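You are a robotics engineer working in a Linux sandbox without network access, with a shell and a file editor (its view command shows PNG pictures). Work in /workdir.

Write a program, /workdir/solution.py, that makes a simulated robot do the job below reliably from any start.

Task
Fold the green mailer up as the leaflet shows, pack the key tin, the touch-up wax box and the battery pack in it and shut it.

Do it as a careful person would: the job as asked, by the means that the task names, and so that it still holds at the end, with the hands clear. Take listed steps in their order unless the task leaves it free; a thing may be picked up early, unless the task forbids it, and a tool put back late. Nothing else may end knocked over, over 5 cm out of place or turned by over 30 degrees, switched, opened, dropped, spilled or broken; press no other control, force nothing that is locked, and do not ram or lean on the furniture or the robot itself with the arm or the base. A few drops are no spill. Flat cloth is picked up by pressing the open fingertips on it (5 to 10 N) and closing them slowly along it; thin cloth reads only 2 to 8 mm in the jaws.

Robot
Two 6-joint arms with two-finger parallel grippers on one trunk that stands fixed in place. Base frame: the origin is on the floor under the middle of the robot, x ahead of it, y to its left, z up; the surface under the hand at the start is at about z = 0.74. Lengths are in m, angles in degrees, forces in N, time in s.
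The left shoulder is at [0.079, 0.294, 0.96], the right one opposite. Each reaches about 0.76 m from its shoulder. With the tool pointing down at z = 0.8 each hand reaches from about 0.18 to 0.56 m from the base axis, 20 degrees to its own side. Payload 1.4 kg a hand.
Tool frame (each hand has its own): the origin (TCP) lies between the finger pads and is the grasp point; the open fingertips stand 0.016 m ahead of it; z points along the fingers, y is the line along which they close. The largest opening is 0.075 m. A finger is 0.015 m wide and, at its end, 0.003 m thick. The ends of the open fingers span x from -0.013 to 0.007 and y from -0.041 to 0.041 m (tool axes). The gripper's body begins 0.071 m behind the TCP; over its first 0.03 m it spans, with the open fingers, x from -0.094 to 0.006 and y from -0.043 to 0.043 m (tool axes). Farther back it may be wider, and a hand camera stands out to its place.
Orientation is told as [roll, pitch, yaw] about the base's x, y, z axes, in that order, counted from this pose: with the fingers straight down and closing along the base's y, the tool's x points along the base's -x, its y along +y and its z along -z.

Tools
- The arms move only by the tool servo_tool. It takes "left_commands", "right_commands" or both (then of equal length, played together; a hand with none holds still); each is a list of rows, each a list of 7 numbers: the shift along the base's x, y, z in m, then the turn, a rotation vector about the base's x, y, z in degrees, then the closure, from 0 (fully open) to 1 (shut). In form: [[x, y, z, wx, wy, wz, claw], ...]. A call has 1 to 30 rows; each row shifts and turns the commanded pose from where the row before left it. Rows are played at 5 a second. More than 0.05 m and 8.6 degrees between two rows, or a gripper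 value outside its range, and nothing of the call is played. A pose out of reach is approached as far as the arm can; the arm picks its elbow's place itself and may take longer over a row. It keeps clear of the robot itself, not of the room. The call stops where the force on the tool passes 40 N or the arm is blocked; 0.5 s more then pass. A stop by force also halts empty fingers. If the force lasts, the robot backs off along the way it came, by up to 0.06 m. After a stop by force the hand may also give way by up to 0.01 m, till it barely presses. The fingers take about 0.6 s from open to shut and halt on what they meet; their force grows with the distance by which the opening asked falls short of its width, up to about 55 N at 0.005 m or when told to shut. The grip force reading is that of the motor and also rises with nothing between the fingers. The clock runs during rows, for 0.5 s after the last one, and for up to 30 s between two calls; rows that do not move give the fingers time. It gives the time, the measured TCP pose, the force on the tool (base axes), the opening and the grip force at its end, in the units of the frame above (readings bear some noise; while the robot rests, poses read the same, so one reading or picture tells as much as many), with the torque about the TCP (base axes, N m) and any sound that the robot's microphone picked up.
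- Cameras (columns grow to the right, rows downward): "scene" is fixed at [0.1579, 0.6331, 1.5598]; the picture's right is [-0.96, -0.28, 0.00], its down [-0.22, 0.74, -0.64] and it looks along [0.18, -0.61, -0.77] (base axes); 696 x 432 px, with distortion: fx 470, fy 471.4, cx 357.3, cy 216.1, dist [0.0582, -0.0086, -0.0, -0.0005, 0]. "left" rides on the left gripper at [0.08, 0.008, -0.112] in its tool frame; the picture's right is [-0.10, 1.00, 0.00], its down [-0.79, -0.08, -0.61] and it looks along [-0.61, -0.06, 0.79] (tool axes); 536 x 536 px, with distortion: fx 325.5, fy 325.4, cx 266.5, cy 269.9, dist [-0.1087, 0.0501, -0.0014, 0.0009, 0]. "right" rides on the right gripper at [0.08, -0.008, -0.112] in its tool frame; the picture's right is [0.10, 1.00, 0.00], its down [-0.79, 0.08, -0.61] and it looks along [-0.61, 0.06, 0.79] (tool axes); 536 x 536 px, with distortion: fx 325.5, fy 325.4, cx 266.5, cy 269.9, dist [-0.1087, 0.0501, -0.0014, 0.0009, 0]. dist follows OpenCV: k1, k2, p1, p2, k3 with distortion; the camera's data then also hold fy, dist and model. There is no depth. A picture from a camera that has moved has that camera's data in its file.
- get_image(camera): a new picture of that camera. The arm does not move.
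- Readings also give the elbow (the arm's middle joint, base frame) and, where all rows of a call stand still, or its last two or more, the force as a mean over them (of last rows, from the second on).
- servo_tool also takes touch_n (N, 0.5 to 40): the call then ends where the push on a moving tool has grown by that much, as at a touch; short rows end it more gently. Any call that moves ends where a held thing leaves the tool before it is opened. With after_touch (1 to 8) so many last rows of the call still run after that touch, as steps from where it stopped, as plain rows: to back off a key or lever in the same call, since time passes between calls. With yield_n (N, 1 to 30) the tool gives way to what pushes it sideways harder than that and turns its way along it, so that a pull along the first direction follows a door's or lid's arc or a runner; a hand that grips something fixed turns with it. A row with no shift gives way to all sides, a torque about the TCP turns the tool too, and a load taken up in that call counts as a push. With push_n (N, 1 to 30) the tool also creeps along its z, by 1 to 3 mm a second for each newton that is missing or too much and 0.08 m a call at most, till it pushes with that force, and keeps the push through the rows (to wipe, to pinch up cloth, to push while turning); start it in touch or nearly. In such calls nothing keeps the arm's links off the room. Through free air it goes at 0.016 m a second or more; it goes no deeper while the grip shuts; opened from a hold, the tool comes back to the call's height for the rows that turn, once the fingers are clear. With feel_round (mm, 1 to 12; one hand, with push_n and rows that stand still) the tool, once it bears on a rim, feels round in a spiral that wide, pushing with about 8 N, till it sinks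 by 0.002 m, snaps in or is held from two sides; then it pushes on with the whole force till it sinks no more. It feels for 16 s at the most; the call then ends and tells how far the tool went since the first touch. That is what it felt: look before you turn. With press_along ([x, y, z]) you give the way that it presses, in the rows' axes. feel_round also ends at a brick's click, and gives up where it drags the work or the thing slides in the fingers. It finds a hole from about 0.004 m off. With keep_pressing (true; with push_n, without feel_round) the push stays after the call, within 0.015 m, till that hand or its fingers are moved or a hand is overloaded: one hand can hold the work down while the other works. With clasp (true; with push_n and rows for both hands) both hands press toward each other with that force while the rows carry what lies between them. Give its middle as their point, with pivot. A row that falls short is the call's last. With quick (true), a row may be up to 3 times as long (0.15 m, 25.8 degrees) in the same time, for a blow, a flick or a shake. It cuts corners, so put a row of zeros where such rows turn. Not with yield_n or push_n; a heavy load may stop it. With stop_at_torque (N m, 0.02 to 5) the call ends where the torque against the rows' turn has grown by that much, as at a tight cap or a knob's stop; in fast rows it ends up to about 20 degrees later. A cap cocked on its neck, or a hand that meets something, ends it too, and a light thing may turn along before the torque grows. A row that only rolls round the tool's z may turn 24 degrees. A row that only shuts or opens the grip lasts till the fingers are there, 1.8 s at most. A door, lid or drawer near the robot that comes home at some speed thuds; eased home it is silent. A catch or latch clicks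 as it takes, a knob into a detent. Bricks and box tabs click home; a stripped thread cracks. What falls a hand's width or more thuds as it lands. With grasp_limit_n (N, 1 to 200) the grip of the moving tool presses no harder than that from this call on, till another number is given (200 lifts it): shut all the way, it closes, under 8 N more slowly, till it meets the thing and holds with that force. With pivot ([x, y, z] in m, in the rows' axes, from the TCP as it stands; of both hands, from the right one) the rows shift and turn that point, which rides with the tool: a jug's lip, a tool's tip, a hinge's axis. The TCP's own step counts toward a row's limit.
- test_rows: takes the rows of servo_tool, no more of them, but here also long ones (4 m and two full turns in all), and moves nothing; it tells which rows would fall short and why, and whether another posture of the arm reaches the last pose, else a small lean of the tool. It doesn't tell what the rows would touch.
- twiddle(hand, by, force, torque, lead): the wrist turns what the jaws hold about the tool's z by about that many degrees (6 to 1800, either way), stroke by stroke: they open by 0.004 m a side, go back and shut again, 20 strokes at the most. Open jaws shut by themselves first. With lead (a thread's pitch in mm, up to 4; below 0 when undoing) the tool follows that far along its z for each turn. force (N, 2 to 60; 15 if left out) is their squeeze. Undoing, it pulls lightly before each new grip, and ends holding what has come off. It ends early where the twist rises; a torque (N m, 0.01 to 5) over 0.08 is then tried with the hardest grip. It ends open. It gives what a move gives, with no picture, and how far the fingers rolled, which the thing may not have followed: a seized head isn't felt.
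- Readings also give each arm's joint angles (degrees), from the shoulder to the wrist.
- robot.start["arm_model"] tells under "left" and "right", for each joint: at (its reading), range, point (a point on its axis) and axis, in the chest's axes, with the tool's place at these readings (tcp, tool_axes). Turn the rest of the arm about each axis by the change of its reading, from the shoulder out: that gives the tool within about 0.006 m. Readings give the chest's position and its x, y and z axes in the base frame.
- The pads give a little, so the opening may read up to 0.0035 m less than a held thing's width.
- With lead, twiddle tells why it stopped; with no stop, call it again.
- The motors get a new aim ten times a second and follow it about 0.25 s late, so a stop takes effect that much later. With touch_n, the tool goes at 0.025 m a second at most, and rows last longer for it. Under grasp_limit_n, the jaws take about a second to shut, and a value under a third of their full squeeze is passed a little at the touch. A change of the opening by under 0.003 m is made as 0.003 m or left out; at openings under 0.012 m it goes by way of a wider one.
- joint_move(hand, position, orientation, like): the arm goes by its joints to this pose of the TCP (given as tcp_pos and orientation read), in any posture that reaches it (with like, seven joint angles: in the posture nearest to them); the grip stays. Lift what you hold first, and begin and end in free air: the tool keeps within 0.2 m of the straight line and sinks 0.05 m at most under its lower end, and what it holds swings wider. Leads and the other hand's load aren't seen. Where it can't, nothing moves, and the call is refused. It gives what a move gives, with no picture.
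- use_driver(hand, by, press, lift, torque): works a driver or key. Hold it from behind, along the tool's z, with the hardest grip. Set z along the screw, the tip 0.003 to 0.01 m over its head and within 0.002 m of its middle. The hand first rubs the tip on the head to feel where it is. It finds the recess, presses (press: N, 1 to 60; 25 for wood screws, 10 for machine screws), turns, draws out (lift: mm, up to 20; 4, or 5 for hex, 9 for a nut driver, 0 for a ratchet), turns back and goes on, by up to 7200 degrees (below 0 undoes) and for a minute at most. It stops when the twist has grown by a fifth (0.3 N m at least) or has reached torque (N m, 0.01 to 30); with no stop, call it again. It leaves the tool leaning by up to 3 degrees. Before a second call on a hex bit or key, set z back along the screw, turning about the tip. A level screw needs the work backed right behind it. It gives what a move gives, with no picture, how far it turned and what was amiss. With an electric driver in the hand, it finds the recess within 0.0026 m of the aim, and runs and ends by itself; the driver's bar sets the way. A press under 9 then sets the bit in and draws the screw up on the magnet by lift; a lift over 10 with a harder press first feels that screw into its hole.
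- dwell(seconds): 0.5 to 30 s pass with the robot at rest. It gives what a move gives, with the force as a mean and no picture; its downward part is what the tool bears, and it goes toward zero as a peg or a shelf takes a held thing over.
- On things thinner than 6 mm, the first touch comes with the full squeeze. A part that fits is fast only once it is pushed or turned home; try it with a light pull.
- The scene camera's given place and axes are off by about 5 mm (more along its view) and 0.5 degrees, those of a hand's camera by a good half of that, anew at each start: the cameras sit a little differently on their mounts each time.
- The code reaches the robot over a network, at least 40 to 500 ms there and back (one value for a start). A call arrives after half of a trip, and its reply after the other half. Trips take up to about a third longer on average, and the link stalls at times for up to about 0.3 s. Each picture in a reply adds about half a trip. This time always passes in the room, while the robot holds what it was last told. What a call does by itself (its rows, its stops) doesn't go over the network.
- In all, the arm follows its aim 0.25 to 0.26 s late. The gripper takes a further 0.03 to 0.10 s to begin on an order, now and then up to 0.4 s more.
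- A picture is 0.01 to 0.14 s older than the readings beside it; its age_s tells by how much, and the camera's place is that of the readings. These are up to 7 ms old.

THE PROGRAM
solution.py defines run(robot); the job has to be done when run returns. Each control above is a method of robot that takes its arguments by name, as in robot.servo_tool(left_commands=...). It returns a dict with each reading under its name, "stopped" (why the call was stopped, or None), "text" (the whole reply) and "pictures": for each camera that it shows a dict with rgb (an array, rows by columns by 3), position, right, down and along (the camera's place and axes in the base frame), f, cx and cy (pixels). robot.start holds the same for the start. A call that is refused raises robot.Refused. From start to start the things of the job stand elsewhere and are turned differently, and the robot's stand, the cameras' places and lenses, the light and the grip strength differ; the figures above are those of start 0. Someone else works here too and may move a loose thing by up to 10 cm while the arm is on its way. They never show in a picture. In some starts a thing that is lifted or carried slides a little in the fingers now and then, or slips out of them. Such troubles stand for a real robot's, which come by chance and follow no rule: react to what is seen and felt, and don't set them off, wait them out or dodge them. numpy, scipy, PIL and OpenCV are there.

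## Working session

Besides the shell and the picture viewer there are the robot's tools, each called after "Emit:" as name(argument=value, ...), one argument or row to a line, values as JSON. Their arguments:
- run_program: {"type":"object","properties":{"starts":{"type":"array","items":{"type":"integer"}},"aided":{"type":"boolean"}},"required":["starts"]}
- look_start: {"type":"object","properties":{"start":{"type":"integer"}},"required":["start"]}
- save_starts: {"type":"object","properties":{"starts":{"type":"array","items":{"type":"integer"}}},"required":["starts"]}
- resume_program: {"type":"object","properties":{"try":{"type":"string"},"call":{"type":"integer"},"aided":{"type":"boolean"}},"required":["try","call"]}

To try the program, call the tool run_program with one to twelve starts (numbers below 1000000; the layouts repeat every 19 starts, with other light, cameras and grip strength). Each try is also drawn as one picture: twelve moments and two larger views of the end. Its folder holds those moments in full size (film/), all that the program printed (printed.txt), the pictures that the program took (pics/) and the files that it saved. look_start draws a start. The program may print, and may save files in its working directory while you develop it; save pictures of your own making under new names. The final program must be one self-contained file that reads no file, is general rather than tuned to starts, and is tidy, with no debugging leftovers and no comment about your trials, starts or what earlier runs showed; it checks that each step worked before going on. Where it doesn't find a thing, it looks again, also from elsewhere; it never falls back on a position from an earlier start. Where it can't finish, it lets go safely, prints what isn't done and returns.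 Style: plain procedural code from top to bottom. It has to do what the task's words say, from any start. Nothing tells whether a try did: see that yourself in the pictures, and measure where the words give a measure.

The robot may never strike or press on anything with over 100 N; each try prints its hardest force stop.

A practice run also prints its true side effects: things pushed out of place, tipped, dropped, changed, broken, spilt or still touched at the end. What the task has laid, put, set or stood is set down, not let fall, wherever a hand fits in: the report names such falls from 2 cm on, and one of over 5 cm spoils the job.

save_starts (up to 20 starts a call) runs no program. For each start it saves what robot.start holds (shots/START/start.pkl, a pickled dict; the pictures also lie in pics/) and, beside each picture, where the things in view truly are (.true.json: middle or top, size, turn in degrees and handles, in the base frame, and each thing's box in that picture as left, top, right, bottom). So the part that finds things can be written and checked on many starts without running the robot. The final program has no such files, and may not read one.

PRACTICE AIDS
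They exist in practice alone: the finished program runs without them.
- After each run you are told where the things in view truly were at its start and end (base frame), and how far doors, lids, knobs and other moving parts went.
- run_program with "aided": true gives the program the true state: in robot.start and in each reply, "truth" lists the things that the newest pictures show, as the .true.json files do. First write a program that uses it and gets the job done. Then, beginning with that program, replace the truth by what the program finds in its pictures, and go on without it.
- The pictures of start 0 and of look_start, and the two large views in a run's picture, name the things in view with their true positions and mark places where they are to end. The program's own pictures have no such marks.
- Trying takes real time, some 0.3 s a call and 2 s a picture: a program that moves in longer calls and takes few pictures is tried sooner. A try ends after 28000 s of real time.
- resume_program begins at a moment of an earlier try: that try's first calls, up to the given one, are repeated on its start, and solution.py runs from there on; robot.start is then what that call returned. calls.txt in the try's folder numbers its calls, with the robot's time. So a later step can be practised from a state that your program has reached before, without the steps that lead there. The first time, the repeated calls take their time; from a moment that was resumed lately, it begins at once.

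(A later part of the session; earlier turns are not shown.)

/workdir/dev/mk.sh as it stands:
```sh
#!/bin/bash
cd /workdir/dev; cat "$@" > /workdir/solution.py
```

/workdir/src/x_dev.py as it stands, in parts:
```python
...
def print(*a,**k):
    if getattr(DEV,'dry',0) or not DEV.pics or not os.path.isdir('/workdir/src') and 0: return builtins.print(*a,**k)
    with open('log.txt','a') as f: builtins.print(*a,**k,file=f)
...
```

```bash
cd /workdir; sed -n '/DONE folding the wings/,$p' runs/079_start217/log.txt | cut -c1-150; echo ======; sed -n '/DONE folding the wings/,$p' runs/079_start221/log.txt | cut -c1-150; for s in 218 221 223; do grep -E '^[a-zA-Z]|^ !!' runs/079_start$s/log.txt | cut -c1-120; done
```

```text
== DONE folding the wings t 740.3 call 504
 #73 l t748 39/50 d[ 2  1 -1] box[400  21  -2] T[413 23 -1] Ltop=95/79 Linn=92/100
   l t755 aim[-59.4  42.   43.4] at[-55.5  42.9  44.3] F[ 5. -2.  2.] gap2.8
 #74 lr t760 298/363 d[-5 -4  1] box[384  11   0] T[396 13 1] Ltop=95/79 Linn=91/100 Rfe=83/90 Rtop=96/78 Rinn=90/102
== DONE squaring the box up t 759.5 call 514
 #75 l t764 88/111 d[ 3 -1 -1] box[383  12   0] T[396 13 1] Ltop=95/79 Rfe=83/90 Rbe=84/90 Rtop=97/78 Rinn=90/102
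   l t768 aim[ 48.  -17.  160.1] at[ 49.8 -15.8 162. ] F[ 7. -2.  0.] gap74.8
  TRUE  Lwin=103 lid=7 Rinn=102 Rwin=99 x=396 y=13 yaw=1
   l t769 aim[ 38.1 -13.  152.3] at[ 40.7 -14.1 157.6] F[ 5. -2.  4.] gap74.9
  TRUE  lid=13 flap=61
   l t770 aim[ 32.7  -7.3 143.2] at[ 32.7 -12.1 152.1] F[ 3. -3.  4.] gap70.7
  TRUE  lid=17 flap=74
   l t771 aim[ 30.7  -1.9 135.7] at[ 25.   -8.3 147.6] F[ 6. -4.  5.] gap63.1
  TRUE  lid=23 flap=86 y=21
   l t772 aim[ 30.7   3.8 127.2] at[ 20.8  -3.3 139.8] F[ 3. -3.  4.] gap55.4
  TRUE  lid=31 flap=94 x=408 y=28 yaw=-1
   l t774 aim[ 29.3   6.4 122.4] at[ 19.3   0.7 132.8] F[ 3. -2.  5.] gap49.7
  TRUE  lid=38 x=419 y=32
   l t776 aim[  9.5   4.  120.1] at[  3.6   0.3 126.1] F[ 4. -2.  2.] gap49.4
  TRUE  lid=48 flap=80
   l t777 aim[ -6.5   2.7 112.1] at[ -8.4  -0.3 117.3] F[ 4. -2.  1.] gap49.3
  TRUE  lid=57 flap=70
 #76 r t777 111/186 d[-15 -24   0] box[404  30  -2] T[419 32 -2] lid=58 flap=116/70 Ltop=95/79 Rfe=83/90 Rtop=97/78 Rinn=90/102
   l t780 aim[-19.3   1.9 100.2] at[-22.4  -1.5 104.4] F[ 3. -2. -1.] gap49.4
  TRUE  lid=63 x=436 y=41 yaw=-7
   l t782 aim[-27.7   2.   88.1] at[-27.6  -1.   92.2] F[ 1. -1. -2.] gap49.4
  TRUE  lid=70
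   l t783 aim[-31.9   2.7  75.3] at[-31.7  -0.5  77.6] F[-2.  1.  0.] gap49.3
  TRUE  lid=78 flap=67
   l t785 aim[-49.2   4.9  72.4] at[-42.7   1.6  77.5] F[-3.  2.  2.] gap56.5
  TRUE  lid=82 flap=54
   l t786 aim[-55.6   7.3  68.9] at[-44.9   2.5  75.2] F[-3.  0.  2.] gap64.0
  TRUE  lid=85 flap=52
   l t787 aim[-60.1   9.3  64.3] at[-48.1   1.1  75.2] F[-4.  3. 13.] gap74.5
  TRUE  flap=40 x=438
 #77 lrlr t792 726/935 d[-29 -15   2] box[424  37  -7] T[438 40 -7] lid=50 flap=41 Lfe=85/90 Ltop=95/79 Linn=92/100 Rtop=97/78 Rinn=90/102
tucking the flap in: a place is out of the left hand's reach
 #78 lrlr t798 763/1039 d[-1 -1  2] box[423  38  -7] T[438 40 -7] lid=50 flap=41 Lfe=85/90 Ltop=95/79 Linn=92/100 Rtop=97/78 Rinn=89/102
tucking the flap in: a place is out of the left hand's reach
 #79 lrlr t804 820/1056 d[-1 -1  2] box[424  38  -7] T[438 40 -7] lid=50 flap=41 Lfe=85/90 Ltop=94/79 Linn=92/100 Rtop=97/78 Rinn=89/102
tucking the flap in: a place is out of the left hand's reach
 #80 lrlr t811 775/1045 d[-1 -1  2] box[424  37  -7] T[438 40 -7] lid=50 flap=41 Lfe=85/90 Ltop=94/79 Linn=92/100 Rtop=97/78 Rinn=89/102
Not done: tucking the flap in, and what comes after it.
======
== DONE folding the wings t 720.8 call 481
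 #71 l t729 63/86 d[1 1 0] box[405  17  -3] T[418 14 -3] Lfe=84/90 Ltop=95/86
   l t734 aim[-59.6  42.   43.4] at[-55.8  45.4  43.1] F[ 4. -1.  1.] gap2.6
 #72 lr t739 283/350 d[-10  -2   1] box[385   9  -1] T[397 7 -1] Lfe=84/90 Ltop=95/86 Rfe=84/90 Rtop=96/87
== DONE squaring the box up t 739.0 call 491
 #73 r t746 105/134 d[ 1  0 -1] box[385   9  -1] T[397 7 -1] Lfe=84/90 Lbe=85/90 Ltop=95/86 Rtop=96/87
   r t750 aim[ 45.9  16.8 159.8] at[ 47.7  20.8 162.3] F[4. 1. 2.] gap72.5
  TRUE  Lwin=103 lid=6 Rwin=99 flap=61 x=397
   r t751 aim[ 36.1  12.8 151.8] at[ 38.   19.3 157.8] F[3. 2. 2.] gap72.6
  TRUE  back=91 lid=11 flap=72
   r t753 aim[ 30.8   7.1 142.6] at[ 30.6  14.9 151.7] F[1. 2. 1.] gap72.6
  TRUE  lid=15 flap=85 y=6
   r t754 aim[ 28.9   1.7 135. ] at[ 26.2  10.2 145.5] F[6. 4. 3.] gap62.3
  TRUE  lid=13 flap=104
   r t755 aim[ 29.   -4.  126.4] at[ 23.7   7.8 140.9] F[-3.  3.  5.] gap54.0
  TRUE  flap=115 y=3
   r t757 aim[ 27.6  -6.5 121.6] at[ 19.9   8.4 141.4] F[-4.  1.  7.] gap50.3
  TRUE  lid=15
   r t759 aim[  7.8  -4.2 119.1] at[  5.1   9.  133.3] F[3. 2. 7.] gap50.2
  TRUE  lid=26
   r t760 aim[ -8.1  -3.  110.8] at[ -6.7   9.9 123.6] F[3. 3. 5.] gap50.2
  TRUE  lid=35
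 #74 l t760 115/182 d[2 7 0] box[385   3   0] T[396 3 -1] lid=36 flap=115 Lfe=83/90 Ltop=96/86 Rtop=96/87
   r t763 aim[-20.   -2.8  99.2] at[-15.   12.4 112.6] F[1. 3. 3.] gap49.9
  TRUE  lid=45 y=1
   r t766 aim[-28.   -3.1  87.1] at[-22.3   7.9  96. ] F[3. 3. 3.] gap48.5
  TRUE  lid=60 flap=109 x=403 y=-4
   r t768 aim[-31.9  -3.9  74.2] at[-27.1   5.   83.1] F[-0.  1.  6.] gap48.5
  TRUE  lid=70 flap=106 y=-7
   r t769 aim[-48.8  -6.8  71.2] at[-40.2  -3.   75.9] F[-3. -2.  3.] gap55.7
  TRUE  lid=81 flap=98
   r t770 aim[-55.6  -9.5  67.4] at[-43.9  -3.9  71.6] F[-3. -1.  5.] gap64.6
  TRUE  lid=87 flap=92
   r t771 aim[-60.5 -11.6  62.6] at[-49.4  -4.4  69.8] F[-2. -2. 11.] gap74.6
  TRUE  lid=91 flap=88
 #75 lrlr t777 548/814 d[-4  9  0] box[389  -6   0] T[403 -7 0] lid=82/91 flap=90 Lfe=83/90 Lbe=84/90 Ltop=96/86 Rfe=84/90 Rtop=96/86
== DONE tucking the flap in t 777.3 call 532
 #76 l t788 58/64 d[0 0 0] box[389  -6   0] T[403 -7 0] lid=82/91 Lfe=83/90 Ltop=96/86 Rfe=84/90 Rtop=96/86
   l t793 aim[-51.7  19.6  47. ] at[-51.3  16.9  58.6] F[-4.  4. 28.] gap0.0
  TRUE  
 #77 lrlr t798 497/710 d[-2  0  1] box[392  -4   0] T[403 -7 0] lid=86/92 Lfe=83/90 Lbe=84/90 Ltop=96/86 Rfe=84/90 Rtop=97/86
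== DONE pressing the lid shut t 798.5 call 545
The mailer is folded, packed and shut.
 !! 218.1 stopped in row 30 (right hand): the force on the tool passed its limit {}
 !! 251.8 None {'left hand out of reach, approached as far as the arm can': "row 4 (row 4: the arm would meet the robot'
 !! 468.5 None {'heard': 'click, click'}
 !! 538.1 None {'heard': 'click, click'}
packing the touch-up wax box: the touch-up wax box is not where it was
The mailer is folded, packed and shut.
 !! 203.8 None {'the left forearm leant on something, up to 6 N': ''}
 !! 208.2 None {'the left forearm leant on something, up to 5 N': ''}
 !! 436.9 stopped in row 2 (right hand): the force on the tool passed its limit  {}
 !! 439.6 stopped in row 10 (right hand): the force on the tool passed its limit {}
 !! 446.3 stopped in row 12 (right hand): the force on the tool passed its limit {'heard': 'click, click'}
 !! 543.2 None {'heard': 'click, click'}
The mailer is folded, packed and shut.
 !! 439.8 None {'heard': 'click, click'}
 !! 526.1 stopped in row 2 (left hand): the force on the tool passed its limit a {}
 !! 529.0 stopped in row 9 (left hand): the force on the tool passed its limit a {}
 !! 535.4 stopped in row 12 (left hand): the force on the tool passed its limit  {}
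 !! 543.3 stopped in row 4 (left hand): the force on the tool passed its limit a {}
The mailer is folded, packed and shut.
```

```bash
cd /workdir; cat > dev/tk.py <<'E'
import sys,re,glob
for d in sorted(sum((glob.glob('/workdir/runs/'+a+'*') for a in sys.argv[1:]),[])):
    try: txt=open(d+'/log.txt').read()
    except Exception: continue
    st={}; out=''; on=False; x0=None
    for l in txt.splitlines():
        m=re.search(r' T\[(\S+) (\S+) (\S+)\]',l)
        if m: st['x']=int(m[1])
        if l.startswith('  TRUE'):
            st.update({k:int(v) for k,v in re.findall(r'(\w+)=(-?\d+)',l)})
            if on and new: out+=f" {st.get('lid',0)}/{st.get('flap',0)}"+(f"({st['x']-x0:+d})" if abs(st['x']-x0)>5 else ''); new=False
        m=re.match(r'\s+([lr]) t\d+ aim\[\s*(\S+)\s+(\S+)\s+(\S+)\s*\]',l)
        if m:
            if not on and float(m[4])>125 and 0<float(m[2])<70 and abs(float(m[3]))<30: on=True; out+=m[1]; x0=st.get('x',0)
            new=True
        if on and l.startswith(' #'):
            m=re.search(r'flap=(\S+)',l); out+=' [%s]'%(m[1] if m else '')
            if 'lrlr' in l: on=False; out+='\n             '
        if on and re.match('[a-z]',l): out+=' !'+l[20:45]
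    if out: print(d[-12:].replace('_start',' '),out.rstrip())
E
python3 dev/tk.py 07
```

```text
072 126 r 42/89 42/102 42/115 46/115 46/115 51/111 [99/97] ! the flap is not bent far [68]
             r 43/93 43/104 46/115 46/115 46/115 52/113 [] 74/101(+21) 83/96(+21) 89/91(+21) 91/88(+21) [85/88]
073 116 r 7/61 11/72 13/88 13/103 13/115 18/115 28/115 38/115 [113/115] 47/115 56/115 65/115 75/101 84/95 90/90 [92/90]
073 118 r 7/60 12/71 15/86 13/103 13/115 15/115 27/115 36/115 [116] 46/115 60/104 68/104 82/97 88/92 91/88 [90/88]
073 121 r 6/66 11/76 13/91 13/108 13/115 16/115 28/115 38/115 [114] 47/115 56/113 69/109 80/98 82/98 82/96 [85/96]
073 124 r 8/62 13/70 17/81 19/98 19/115 20/115 32/115 42/115 [115] 50/111(+9) 61/109(+9) 69/109(+9) 80/98(+9) 87/93(+9) 91/88(+9) [90/88]
073 132 r 5/68 8/78 10/94 10/108 10/115 15/115 27/115 37/115 [115] 48/115 57/113 66/113 77/100 86/94 91/88 [91/88]
073 133 l 6/63 11/72 14/85 17/100 17/115 15/115 26/115 36/115 [115] 52/112(+7) 61/112(+7) 70/109(+7) 82/97 87/92 91/88 [86/88]
073 136 r 6/60 12/69 17/82 17/100 15/115 15/115 27/115 38/115 [115] 49/115 59/115 68/113 81/97 87/92 91/88 [86/88]
073 138 r 8/58 14/66 19/76 23/93 25/109(+6) 27/115(+6) 37/115(+6) 46/113(+6) [112] 53/110(+6) 61/110(+6) 70/110(+6) 80/98(+6) 86/93(+6) 91/88(+6) [92/88]
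073 142 l 8/62 13/73 15/88 12/110 14/115 14/115 28/115 38/115 [117/115] 48/115 58/115 66/113 81/98 87/92 91/88 [86/88]
073 147 l 7/60 12/69 17/82 20/96 23/109(+6) 23/115 35/115 45/115 [113/115] 54/113 62/113 70/111 80/98 86/93 91/88 [90/88]
073 149 r 5/62 10/74 14/88 12/106 12/115 16/115 28/115 38/115 [115] 50/115 60/115 69/112 82/96(+6) 88/92(+6) 91/88(+6) [92/88]
074 153 r 8/58 13/67 16/83 16/100 16/115 19/115 30/115 40/115 [116] 50/113 60/111 69/110 81/98 87/93 91/88 [91/88]
074 156 r 7/62 12/74 12/89 9/110 11/115 16/115 26/115 37/115 [116] 53/110(+7) 62/107(+7) 70/105(+7) 81/97(+7) 88/92(+7) 91/88(+7) [91]
074 158 l 6/64 10/75 12/92 12/108 12/115 16/115(-7) 27/115(-7) 38/115(-7) [116] 49/115 59/111 68/108 81/97 87/92 91/88 [86/88]
074 159 r 7/60 13/69 16/85 16/102 16/115 18/115 29/115 40/115 [115] 49/115 59/115 71/103(+14) 82/97(+14) 87/92(+14) 91/88(+14) [86/88]
074 160 l 7/62 12/71 16/86 16/104 16/115 16/115 28/115 38/115 [116] 50/115 59/115 68/112 82/96(+6) 87/92(+6) 91/88(+6) [86/88]
074 161 r 7/59 13/67 18/79 22/93 32/98(+14) 36/105(+16) 45/91(+16) 55/80(+16) [81] ! the flap is not bent far [57]
             l 35/63 35/69 36/83 36/97 39/111 39/115 42/115 53/103 61/100 61/100 61/105(+8) 76/67 85/57 85/49 [52]
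074 163 r 6/62 10/71 15/86 15/100 15/115 15/115 26/115 36/115 [114] 49/112(+7) 59/110(+7) 68/110(+7) 80/98 86/94 91/88 [86]
074 164 r 6/58 12/68 17/80 19/96 21/111 21/115 33/115 43/115 [115] 52/112(+8) 60/112(+8) 68/110(+8) 80/98(+6) 86/93(+6) 91/88(+6) [86/88]
074 165 r 6/57 11/69 14/82 16/97 16/112 16/115 29/115 39/115 [116] 49/115 58/115 67/113 80/98 87/93 91/88 [91/88]
074 167 l 7/55 13/64 17/78 17/94 17/114 17/115 29/115 38/115 [118/115] 48/115 57/115 66/113 80/98 86/93 91/88 [78/88]
074 168 r 7/58 13/70 17/84 17/102 17/115 18/115 30/115 40/115 [115] 52/112 61/110 70/108 82/96 88/92 91/88 [86/88]
074 169 l 7/60 12/70 15/86 15/104 15/115 15/115(-7) 25/115(-7) 36/115(-7) [115] 52/115 62/113 70/112 81/97 87/92 91/88 [85/88]
076 153 l 6/58 11/68 15/82 15/102 12/115 14/115 25/115 34/115 [117/115] 45/115 59/112 69/109 81/98 87/93 91/88 [92]
076 156 r 5/70 9/82 9/98 9/113 9/115 15/115 26/115 36/115 [116] 47/115 60/103(+7) 65/104(+7) 80/98(+7) 86/94(+7) 91/88(+7) [90]
076 203 r 7/62 12/71 14/88 12/106 12/115 15/115 26/115 36/115 [116] 46/115 61/105(+6) 70/103(+6) 81/97(+6) 87/92(+6) 92/88(+6) [86/88]
076 210 r 7/60 12/71 15/84 15/101 15/115 15/115 26/115 36/115 [115] 47/115 56/115 65/113 78/99 86/93 91/88 [90]
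076 211 l 7/64 12/74 15/88 15/102 15/115 15/115 27/115(-6) 37/115(-6) [117/115] 53/110 61/108 70/106 81/97 86/93 91/88 [86]
079 217 l 7/54 13/61 17/74 23/86 31/94(+12) 38/94(+23) 48/80(+23) 57/70(+23) [116/70] 63/70(+40) 70/70(+40) 78/67(+40) 82/54(+40) 85/52(+40) 85/40(+42) [41]
079 218 r 6/58 12/68 16/82 20/95 18/114 18/114 30/114 39/114 [116] 49/114 59/114 68/114 79/99 86/93 91/88 [81/88]
079 221 r 6/61 11/72 15/85 13/104 13/115 15/115 26/115 35/115 [115] 45/115 60/109(+6) 70/106(+6) 81/98(+6) 87/92(+6) 91/88(+6) [90]
079 223 r 6/59 11/70 13/85 13/103 13/115 13/115 25/115 35/115 [116] 50/115 63/112 71/110 82/96 88/92 91/88 [88]
```

```bash
cd /workdir; ls dev; sed -n '/^def edge_profile/,/^def track/p' src/c_vision.py; cat dev/rp.py 2>/dev/null | head -40
```

```text
base.py
cal0.py
calfit.pkl
cl.py
crops.py
dry.py
e1.py
e2.py
e3.py
e4.py
e5.py
e6.py
e7.py
ed.py
f_fold_pinchlift.py
fit0.py
flat.py
ft.py
geo.py
gf.py
grip.py
items.py
kin.py
l2.sh
lg.sh
lk.py
lv.py
mk.sh
move.py
ortho.npy
ortho.py
ov.py
pc.py
peekfit.py
rect.py
rp.py
sheet.py
slot.py
sv.py
t.py
table_test.py
thing_test.py
tk.py
tops.py
def edge_profile(shot, pixels, across, reach):
    """How much the picture looks like green ending, at each whole pixel from -reach to reach across the edges."""
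    path = pixels[:, None] + across[:, None] * np.arange(-reach - 3, reach + 4)[:, None]
    green, excess, clear = sample(shot.green, path), sample(shot.excess, path), sample(shot.clear, path)
    drop = np.minimum(green[:, :-6], green[:, 1:-5]) - np.minimum(green[:, 4:-2], green[:, 5:-1])
    return np.maximum(drop, 0) * clear[:, 3:-3], excess[:, 2:-4] - excess[:, 4:-2]


def read_edges(shots, x, panels, reach):
    """The profiles of the edges in all the pictures, with their panels and how each unknown shifts them."""
    parts = []
    for shot in shots:
        pixels, across, panel, J = visible_edges(shot, x, panels)
        if len(J):
            parts.append((*edge_profile(shot, pixels, across, reach), panel, J))
    empty = np.zeros((0, 2 * reach + 1))
    return [np.concatenate(part) for part in zip((empty, empty, np.zeros(0, int), np.zeros((0, len(x)))), *parts)]


def search_edges(shots, panels, reach=70):
    """The best start for a fit among all estimates that the present uncertainty allows."""
    profile, _, _, J = read_edges(shots, S.x, panels, reach)
    if len(J) < 8:
        return S.x
    values, vectors = np.linalg.eigh(S.cov)
    root = vectors * np.sqrt(np.maximum(values, 0))
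    _, sizes, ways = np.linalg.svd(J @ root, full_matrices=False)
    root = root @ ways[:max(1, (sizes > 0.15 * np.sqrt(len(J))).sum())].T
    shifts = J @ root
    width = np.median(np.linalg.norm(shifts, axis=1))
    tries, rng = np.zeros((1, root.shape[1])), np.random.default_rng(0)
    for spread in (1.2, 0.6, 0.35, 0.2, 0.12, 0.07, 0.04):
        blur = max(1.0, 0.35 * spread * width)
        score = np.minimum(ndimage.gaussian_filter1d(profile, blur, axis=1) * max(1, 0.6 * blur), 1)
        score[:, [0, -1]] = 0
        tries = np.vstack([tries, tries[rng.integers(len(tries), size=1500)] + rng.normal(0, spread, (1500, root.shape[1]))])
        at = np.clip(np.rint(tries @ shifts.T).astype(int) + reach, 0, 2 * reach)
        total = score[np.arange(len(J)), at].sum(1) - 0.8 * (tries ** 2).sum(1)
        tries = tries[np.argsort(-total)[:25]]
    return S.x + root @ tries[0]


def surprise(x):
    """How many edge marks it takes to believe hinge angles that are far from the expected ones."""
    return np.minimum((x - S.x)[HINGES] ** 2 / 80, 12).sum()


def fit_edges(shots, panels, x):
    """Fits the estimate to the edges of these panels, beginning at x. Gives it with its covariance, how many marks
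    of each panel were found and were to be seen, and its merit."""
    prior, fit = np.linalg.inv(S.cov + 1e-9 * np.eye(len(x))), None
    for reach in (9, 6, 4, 3):
        profile, slope, panel, J = read_edges(shots, x, panels, reach)
        if len(J) < 8:
            return SimpleNamespace(x=S.x.copy(), cov=S.cov, found=np.zeros(len(NAMES)), shown=np.zeros(len(NAMES)), merit=0)
        rows, steps = np.arange(len(J)), np.arange(-reach, reach + 1)
        k = np.clip((slope * (profile > 0.45) * np.exp(-0.7 * (steps / reach) ** 2)).argmax(1), 1, 2 * reach - 1)
        before, peak, after = slope[rows, k - 1], slope[rows, k], slope[rows, k + 1]
        found = (profile[rows, k] > 0.45) & (peak >= np.maximum(before, after)) & (peak > 2)
        miss = steps[k] + (after - before) / (2 * np.maximum(2 * peak - before - after, 1e-3)) * found
        step = np.zeros(len(x))
        for _ in range(4):
            weight = found / (1 + ((miss - J @ step) / (0.35 * reach)) ** 2) / 1.6 ** 2
            information = prior + J.T @ (J * weight[:, None])
            step = np.linalg.solve(information, J.T @ (weight * miss) - prior @ (x - S.x))
        x = x + step
        x[HINGES] = np.minimum(x[HINGES], 122)
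    found &= np.abs(miss - J @ step) < 2
    return SimpleNamespace(x=x, cov=np.linalg.inv(information), found=np.bincount(panel, found, len(NAMES)),
                           shown=np.bincount(panel, None, len(NAMES)),
                           merit=(found - 0.25).sum() - 0.6 * (x - S.x) @ prior @ (x - S.x) - surprise(x))


def scan_hinge(shots, x, name, panels):
    """Sets a hinge in x to the angle at which the pictures show most of the edges that it carries."""
    i, carried = ANGLE[name], panels & CARRIES[NAMES.index(name)]
    spread, scores = np.sqrt(S.cov[i, i]), []
    values = np.arange(max(S.x[i] - 3 * spread, -35), min(S.x[i] + 3 * spread, 125), 2.0)
    for x[i] in values:
        edges = read_edges(shots, x, carried, 2)[0].max(1)
        scores.append((edges - 0.35).sum() - 1.2 * ((x[i] - S.x[i]) / spread) ** 2 - surprise(x))
    x[i] = values[np.argmax(scores)] if scores else S.x[i]


def fit_all(shots):
    """Fits of the whole mailer: one made at once, and one hinge by hinge from the parts that are known best."""
    whole = np.ones(len(NAMES), bool)
    unsure, starts = unsure_hinges(3), [search_edges(shots, whole)]
    if len(unsure):
        sure = ~CARRIES[unsure].any(0)
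        starts.append(fit_edges(shots, sure, search_edges(shots, sure)).x)
        for i in unsure:
            rivals = unsure_hinges(max(3, np.sqrt(S.cov[HINGES[i], HINGES[i]]) / 4))
            scan_hinge(shots, starts[1], NAMES[i], ~CARRIES[rivals[rivals > i]].any(0))
    return [fit_edges(shots, whole, x) for x in starts]


def track(shots, enough):
"""replay helpers"""
import sys; sys.path.insert(0,'/workdir/src')
from geo import *
import pickle,glob
def restore(run,k):
    run=sorted(glob.glob(f"/workdir/runs/{run}*"))[0]
    x0,c0,seen,reply,sh,unsure,truth=pickle.load(open(f'{run}/o{k:03d}.pkl','rb'))
    if len(x0)==61: x0=np.insert(x0,3,0); c0=np.insert(np.insert(c0,3,0,0),3,0,1)
    S.reply=reply; shots=[]
    for name,lens,q,gap in sh:
        S.x,S.cov,S.seen_at=x0.copy(),c0.copy(),dict(seen)
        s=g['_make']({'pictures':{name:lens}},name); s.q,s.gap=q,gap; S.x,S.cov,S.seen_at=x0.copy(),c0.copy(),dict(seen); s.clear=clear_view(s); shots.append(s)
    T={TN[n[13:]]:t['now'] for n,t in truth.items() if n[13:] in TN and 'now' in t}; m=truth.get('green mailer')
    return shots,unsure,T,(np.array([m['centre'][0]*1000,m['centre'][1]*1000,m['yaw']+90]) if m else None)
def report(tag,q,T,m,lim=3.5):
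    print(tag,f'q{q:.2f} {S.found.sum():.0f}/{S.shown.sum():.0f}',np.round(S.x[:3]-m).astype(int) if m is not None else '',' '.join(f'{short(n)}={angle(n):.0f}/{v:.0f}' for n,v in T.items() if abs(angle(n)-v)>lim))
def show(shots,f='/workdir/v/a.png',scale=1.5):
    ims=[overlay(s,scale) for s in shots]; H=max(i.shape[0] for i in ims)
    cv2.imwrite(f,np.hstack([np.pad(i,((0,H-i.shape[0]),(0,0),(0,0))) for i in ims])[...,::-1])
```

```bash
cd /workdir/src; ls; wc -l *.py; cat h_close.py
```

```text
a_kin.py
b_model.py
c_vision.py
d_motion.py
dall.sh
dry.py
dry_hooks.py
e9.py
e_find.py
f_fold.py
g_pack.py
geo.py
h_close.py
mk.sh
t1.py
t9.py
x_dev.py
z_run.py
   126 a_kin.py
   165 b_model.py
   264 c_vision.py
   214 d_motion.py
   137 dry.py
    41 dry_hooks.py
     6 e9.py
   233 e_find.py
   484 f_fold.py
   229 g_pack.py
    17 geo.py
   188 h_close.py
    21 t1.py
    17 t9.py
    89 x_dev.py
   188 z_run.py
  2419 total


# ---------------------------------------------------------------- shutting

def sideways(h, away=0.0):
    """Tool axes for the jaws to go round the standing lid from the side. Farther off, the tool turns a little
    to spare the wrist."""
    return sided(h, rz(2 + away / 9)) @ across(h, 0, 65 - away / 12)


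def lid_grip(h, away=0.0):
    return at(on_panel("lid", spot(h, 176, 68, 0)) - away * sideways(h)[:, 2], sideways(h, away))


def hold_lid(h):
    """Pinches the lid across the flat wing."""
    swing(h, lid_grip(h, 100), 40)
    confirm(h)
    glide(h, [lid_grip(h, 85), lid_grip(h)], 20)
    set_gap(h, 0, grasp_limit_n=200)
    may_have_moved(4, 1.5)
    say(h); peek(h)


def release_lid(h):
    p, R = true_pose(h)
    glide(h, [(p, R), (p, R, 40), (p - 70 * R[:, 2], R)], 20)


def bend(h, panel, hinge, out, length, reach, most):
    """Pushes a wing or the flap forward round its crease with one finger. Past square, the other finger
    closes in behind the lid."""
    R, start = sideways(h), np.clip(angle(panel) - 20, 0, 72)

    def pose(a, away=0.0, share=1.0):
        angles, gap = {panel: a}, 58 if a < 98 else reach * np.sin(a * RAD) + 8
        point, behind = (on_panel(panel, hinge + reach * out - d * UP, angles)
                         for d in (away + 2 + 3 * np.cos(a * RAD / 2) ** 2, 99))
        force = unit(point - behind) * share * crease_moment(a) * length / 190 / reach
        return (*pushing(h, point, R, force, pad(-SIDE[h], gap)), gap)

    p, axes, _ = pose(start, 19, 0)
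    swing(h, (p - 70 * axes[:, 2], mailer_frame()[1] @ sideways(h, 110)), 58)
    confirm(h)
    glide(h, [pose(start, 19, 0)], 20)
    glide(h, [pose(a) for a in np.arange(most, start, -9)[::-1]], 12)
    say(h); peek(h)
    if most < 120:
        glide(h, [pose(a, 3, 0) for a in (80, 65, 50, 35)], 15)


def fold_flap(h, most):
    """Folds the flap only so far that its spring will press it against the front wall, which keeps the lid shut."""
    hold_lid(OTHER[h])
    bend(h, "flap", spot(h, 236.3, 20, 0), vec(1, 0, 0), 165, 42, most)
    expect("flap", 58, 8)
    back_out(h, 80)
    release_lid(OTHER[h])


def fold_wing(h):
    """Pinches a wing flat against the lid, so that it will spring back to a little past square."""
    hinge, out = spot(h, 166, 87.2, 0), spot(h, 0, 1, 0)
    bend(h, h + " wing", hinge, out, 105, 36, 135)
    glide(h, [(*at(on_panel("lid", hinge - 26 * out + (gap / 2 - 6) * UP), sideways(h)), gap) for gap in (38, 30, 22, 14)], 12)
    set_gap(h, 0, grasp_limit_n=200)
    say(h); peek(h)
    expect(h + " wing", 100, 5)
    may_have_moved(4, 1.5)


def release_wing(h):
    """Opens the jaws round the lid and the wing, which springs back, and draws the hand off."""
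    p, R = true_pose(h)
    forward = mailer_frame()[1] @ vec(-1, 0, 0)
    glide(h, [(p, R)] + [(p + forward * (gap / 2 - 6), R, gap) for gap in (14, 34, 54, 72)]
          + [(p + mailer_frame()[1] @ spot(h, -30, 110, 20), R)], 20)


def fold_wings():
    """One hand holds the lid while the other folds its wing, and then by that wing's pinch."""
    h = "right" if angle("right wing") > angle("left wing") + 20 else "left"
    hold_lid(OTHER[h])
    fold_wing(h)
    release_lid(OTHER[h])
    fold_wing(OTHER[h])
    for h in HANDS:
        release_wing(h)
    may_have_moved(6, 3)


def lid_force(point, moment, toward_hinge=0.0):
    """The force at a point of the lid that turns it down with this moment."""
    lever = (point - on_panel("lid", vec(122.1, 0, 0))) * [1, 0, 1]
    return ry(-90) @ unit(lever) * moment / np.linalg.norm(lever) - unit(lever) * toward_hinge


def ridge_pose(h, slope, flap, toward_hinge, away=0.0):
    """The hand's pose astride the flap's crease, with one fingertip on the lid and one on the flap. A push
    toward the lid's hinge keeps the fingers from sliding off. On a steep lid the jaws stand askew, which spares the wrist."""
    angles = {"lid": slope, "flap": flap}
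    ridge, behind, before = (on_panel(name, vec(236.3 + d, 0, -HALF_CARD), angles) for name, d in (("lid", 0), ("lid", -49), ("flap", 37)))
    span = behind - before
    back = np.arctan2(span[2], span[0]) / RAD
    z = across(h, max(back, np.interp(slope, (0, 20), (-12, -26))), np.interp(slope, (35, 60), (54, 45)))[:, 2]
    span[1] = -span @ z / z[1]
    gap, y = min(np.linalg.norm(span), OPENING), SIDE[h] * unit(span)
    middle = ridge + (behind - ridge) * gap / np.linalg.norm(span) - unit(span) * gap / 2
    force = lid_force(middle, 0.92 * crease_moment(slope, S.lid_rest), toward_hinge)
    pose = pushing(h, middle + away * ry(-back) @ UP, np.c_[np.cross(y, z), y, z], force, vec(6, 0, 16))
    return (*pose, gap - 2 * (gap < 70))


def follow_lid(h):
    """Pushes the lid on with the finger that lies on it, while the other one rises over the front wall."""
    def pose(slope, back, gap, moment):
        point = on_panel("lid", vec(187, 0, -HALF_CARD), {"lid": slope})
        return (*pushing(h, point, across(h, back, 45), lid_force(point, moment), vec(6, SIDE[h] * gap / 2, 16)), gap)

    for row in ((70, 12, 56, 400), (78, 2, 64, 520), (85, -4, 75, 640)):
        push(h, [pose(*row)], 5)
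        say(h); peek(OTHER[h])
    ease_off(h, 10 * UP, 70 * UP)


def behind_box(h, x, y):
    return at(spot(h, x, y, 55), sided(h, rz(2) @ rx(-66) @ DOWN), vec(6, 0, 16))


def tuck_flap():
    """Squeezes the flap toward the lid, and lowers the two till the flap's end is behind the front wall.
    With a lid that already leans far forward this would push the box away, so the other hand then backs it."""
    h = "left" if S.x[2] > 0 else "right"
    o, S.lid_rest = OTHER[h], np.clip(angle("lid"), 0, 48)
    backed = S.lid_rest > 18

    def lower(*stages):
        for slope, flap, force in stages:
            paths = {h: line(h, [ridge_pose(h, max(slope, S.lid_rest), flap, force)], 5)}
            if backed:
                paths[o] = line(o, [behind_box(o, 63 - 1.6 * force, 15)], 6)
            move(paths)
            say(h); peek(o)

    if backed:
        swing(o, behind_box(o, 82, 140), 0)
        glide(o, [behind_box(o, 82, 15), behind_box(o, 62, 15)], 20)
    else:
        swing(o, rest_pose(o, 85), OPENING)
    p, R, _ = ridge_pose(h, S.lid_rest, 60, 0, 32)
    swing(h, (p - 60 * R[:, 2], ry(-8) @ R), OPENING)
    confirm(h)
    glide(h, [ridge_pose(h, S.lid_rest, 60, 0, away) for away in (32, 10)], 15)
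    lower((4, 62, 2.7), (9, 70, 4), (13, 80, 5.8), (16, 90, 7.5), (19, 102, 9.6), (22, 112, 10.3), (33, 112, 6.6), (43, 112, 4.2))
    expect("lid", max(45, S.lid_rest), 8)
    expect("flap", 108, 10)
    if not backed:
        may_have_moved(8, 3)
        confirm(o)
        if angle("flap") < 103:
            raise Trouble("the flap is not bent far enough")
    lower((52, 112, 2.9), (60, 112, 1.9), (68, 112, 1.7))
    follow_lid(h)
    expect("lid", 86, 8)
    expect("flap", 92, 5)
    may_have_moved(10, 3)
    if backed:
        ease_off(o, vec(15, 0, 0), spot(o, 15, 60, 60))


def press_lid(h):
    def pose(slope, moment):
        point = on_panel("lid", vec(212, 0, -5), {"lid": slope})
        return pushing(h, point, across(h, 8, 25), lid_force(point, moment))

    start = min(angle("lid"), 88)
    p, R = pose(start, 0)
    swing(OTHER[h], far_pose(OTHER[h]))
    swing(h, (p + 50 * UP, R), 0)
    confirm(h)
    glide(h, [(p + 8 * UP, R)], 20)
    push(h, [pose(slope, 950) for slope in np.linspace(start, 91, 4)] + [pose(91, 1400)], 5)
    say(h); peek(h)
    S.pressed_home = tip_place(h)[2] < 66
    ease_off(h, 10 * UP, 70 * UP)
    expect("lid", 90, 2)
    expect("flap", 90, 2)
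    may_have_moved(4, 2)
```

```bash
cd /workdir/src; cat z_run.py; cat mk.sh; cat e9.py
```

```text
# ---------------------------------------------------------------- the job

def withdraw():
    """Sets down what is carried, and takes both hands off the mailer."""
    for h in HANDS:
        S.aim[h] = read_pose(S.reply, h)
        p, R = S.aim[h]
        if S.carried and S.gap[h] == 0 and S.reply[h + "_finger_gap"] > 0.01:
            play({h: steps((p, R, 0), (vec(*p[:2], TABLE + 20), R, 0), 10)}, touch_n=8)
            release(h)
            p, R = S.aim[h]
        if p[2] < TABLE + 200:
            gap = max(S.gap[h], S.reply[h + "_finger_gap"] * 1000 + 18)
            away = 50 * UP - 50 * R[:, 2] if R[2, 2] < -0.6 else -90 * R[:, 2]
            play({h: [(p, R, gap)] * 3 + steps((p, R, gap), (p + away, R, gap), 20)})
    S.carried = None


def attempt(aim, step):
    """Does a step, and takes the hands off if it runs into trouble. Tells whether it ran through."""
    try:
        step()
        return True
    except (Trouble, S.robot.Refused) as trouble:
        print("%s: %s" % (aim, trouble))
        withdraw()
        may_have_moved(8, 3)
        return False


def achieve(aim, is_done, step, check, tries=3):
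    """Does a step and checks it, till its aim is reached. The step is told how often it has been tried."""
    for count in range(tries):
        if not is_done():
            attempt(aim, lambda: step(count))
            if not attempt(aim, check):
                check()
    if not is_done():
        raise Trouble(aim)
    stage(aim)


def make_room(goal):
    """Sets aside the things that lie in the way, and squares the blank up on the table."""
    squared = vec(np.clip(S.x[0], 310, goal[0]), goal[1], 0)

    def route():
        return S.x[PLACE], S.x[PLACE] if near(squared, 26, 10) else squared, goal

    def blocking():
        return [thing for thing in S.things if in_the_way(thing.size, thing.place, route())]

    def step(count):
        if not blocking():
            slide_blank(squared)
            survey()
        for thing in blocking():
            set_aside(thing, route())

    def check():
        find_things(S.things)
        track(S.views[:1], 0.45)

    achieve("making room for the blank", lambda: near(squared, 26, 10) and not blocking(), step, check, 9)


def square_box(goal, shift=16, yaw=6):
    achieve("squaring the box up", lambda: near(goal, shift, yaw), lambda count: shift_box(goal), survey)


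def fold_walls(goal):
    def bend_up(h):
        achieve("bending the %s side's end up" % h, lambda: angle(h + " inner") > 18, lambda count: raise_handle(h),
                lambda: survey(h + " inner"), 4)

    def raise_back(count):
        bend_up("left")
        fold_back("left", goal, 159 + min(2 * count, 4))

    bend_up("right")
    achieve("raising the back wall", lambda: angle("back") > 64, raise_back, lambda: survey("back", "front", "left inner"), 4)
    for force in (29, 34, 38):
        if angle("front") < 78:
            attempt("raising the front wall", lambda: fold_front("left", force))
            survey("front")
    achieve("raising the front wall", lambda: angle("front") > 68, lambda count: fold_front("left", 34), lambda: survey("front"), 2)


def turn_ears_in(h, goal, most, enough):
    square_box(goal)
    hold(OTHER[h], spot(h, 0, -40, 0), upright(OTHER[h], 27, 10))
    fold_ears(h, most, enough)
    back_out(OTHER[h])


def check_side(h):
    """Looks at a side wall after a try to lock it, for the shape that the click suggests and else for the other.
    One that has sprung open may have any shape."""
    for locked in (S.clicks > 0, S.clicks == 0):
        if locked:
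            for name in ("outer", "top", "inner", "front ear", "back ear"):
                expect(h + " " + name, 90, 0.5)
            expect("front", 88.5, 1.2)
            expect("back", 89.5, 1.2)
        else:
            for name, value, spread in (("outer", min(angle(h + " outer"), 50), 10), ("top", 28, 10), ("inner", 68, 15),
                                        ("front ear", 76, 10), ("back ear", 76, 10)):
                expect(h + " " + name, value, spread)
            may_have_bent(0 if is_locked(OTHER[h]) else 9, "front", "back")
        survey(h + " outer")
        if is_locked(h) == locked:
            break


def fold_sides(goal):
    ears = {h: (h + " front ear", h + " back ear") for h in HANDS}
    for h in ("right", "left"):
        achieve("folding the %s ears in" % h, lambda: min(map(angle, ears[h])) >= 60,
                lambda count: turn_ears_in(h, goal, 142 + 4 * count, 60), lambda: survey(*ears[h]))
    for h in ("right", "left"):
        def roll(count):
            """Once the end walls are upright, the side wall jams under an ear that stands out."""
            S.clicks = 0
            most, enough = (158, 78) if is_locked(OTHER[h]) else (146, 60)
            if angle(h + " outer") < 25 and min(map(angle, ears[h])) < enough:
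                turn_ears_in(h, goal, most, enough)
                survey(*ears[h])
            square_box(goal)
            roll_side(h)

        achieve("locking the %s side" % h, lambda: is_locked(h), roll, lambda: check_side(h))


def pack_things(goal):
    for thing in S.things:
        def step(count):
            square_box(goal, 45, 14)
            pack(thing)

        def check():
            if not lies_in_box(thing):
                survey()
                find_things([thing])

        achieve("packing the " + thing.name, lambda: lies_in_box(thing), step, check, 5)
        thing.packed = True
    survey()


def shut_box():
    def squared(step):
        def do(count):
            if angle("lid") < 18:
                square_box(vec(378, 8, 0), 15, 5)
            step(count)
        return do

    wings = "left wing", "right wing"
    achieve("folding the flap", lambda: angle("flap") > 45, squared(lambda count: fold_flap("left", 96 + 6 * count)),
            lambda: survey("flap"))
    achieve("folding the wings", lambda: min(map(angle, wings)) > 84, squared(lambda count: fold_wings()), lambda: survey(*wings))
    achieve("tucking the flap in", lambda: angle("lid") > 62, squared(lambda count: tuck_flap()), lambda: survey("lid", "flap"), 4)
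    achieve("pressing the lid shut", lambda: S.pressed_home and angle("lid") > 76, lambda count: press_lid("left"),
            lambda: survey("lid"), 5)


def run(robot):
    begin(robot)
    S.things = list_things()
    try:
        first_shots = [make_shot(robot.start, name) for name in robot.start["pictures"]]
        find_mailer(vec(370, 0, 0), vec(230, 260, 180))
        for h in HANDS:
            learn_arm(h)
        find_things(S.things)
        find_table(S.views + first_shots)
        goal = vec(np.clip(max(min(S.x[0] - 15, 405), S.table.near + 142), 390, 420), np.clip(S.x[1], 20, 50), 0)
        make_room(goal)
        fold_walls(goal)
        fold_sides(goal)
        pack_things(goal)
        shut_box()
        print("The mailer is folded, packed and shut.")
    except (Trouble, robot.Refused) as trouble:
        print("Not done: %s, and what comes after it." % trouble)
        withdraw()
#!/bin/bash
# mk.sh experiment.py : development build;  mk.sh : final build
cd /workdir/src
if [ -n "$1" ]; then cat [a-w]_*.py x_dev.py "$@" > /workdir/solution.py
else cat [a-w]_*.py z_run.py | grep -v -E '^\s*(say|peek|note|stage)\(' > /workdir/solution.py; python3 -m py_compile /workdir/solution.py; grep -n -E '\b(say|peek|note|stage|DEV|save|load)\b' /workdir/solution.py; fi
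def run(robot):
    load(robot,'076_start163/c363',363)
    for t in S.things: t.packed=False
    goal=vec(404,20,0)
    try: pack_things(goal); print('PACKED')
    except Trouble as t: print('Not done',t); withdraw()
```

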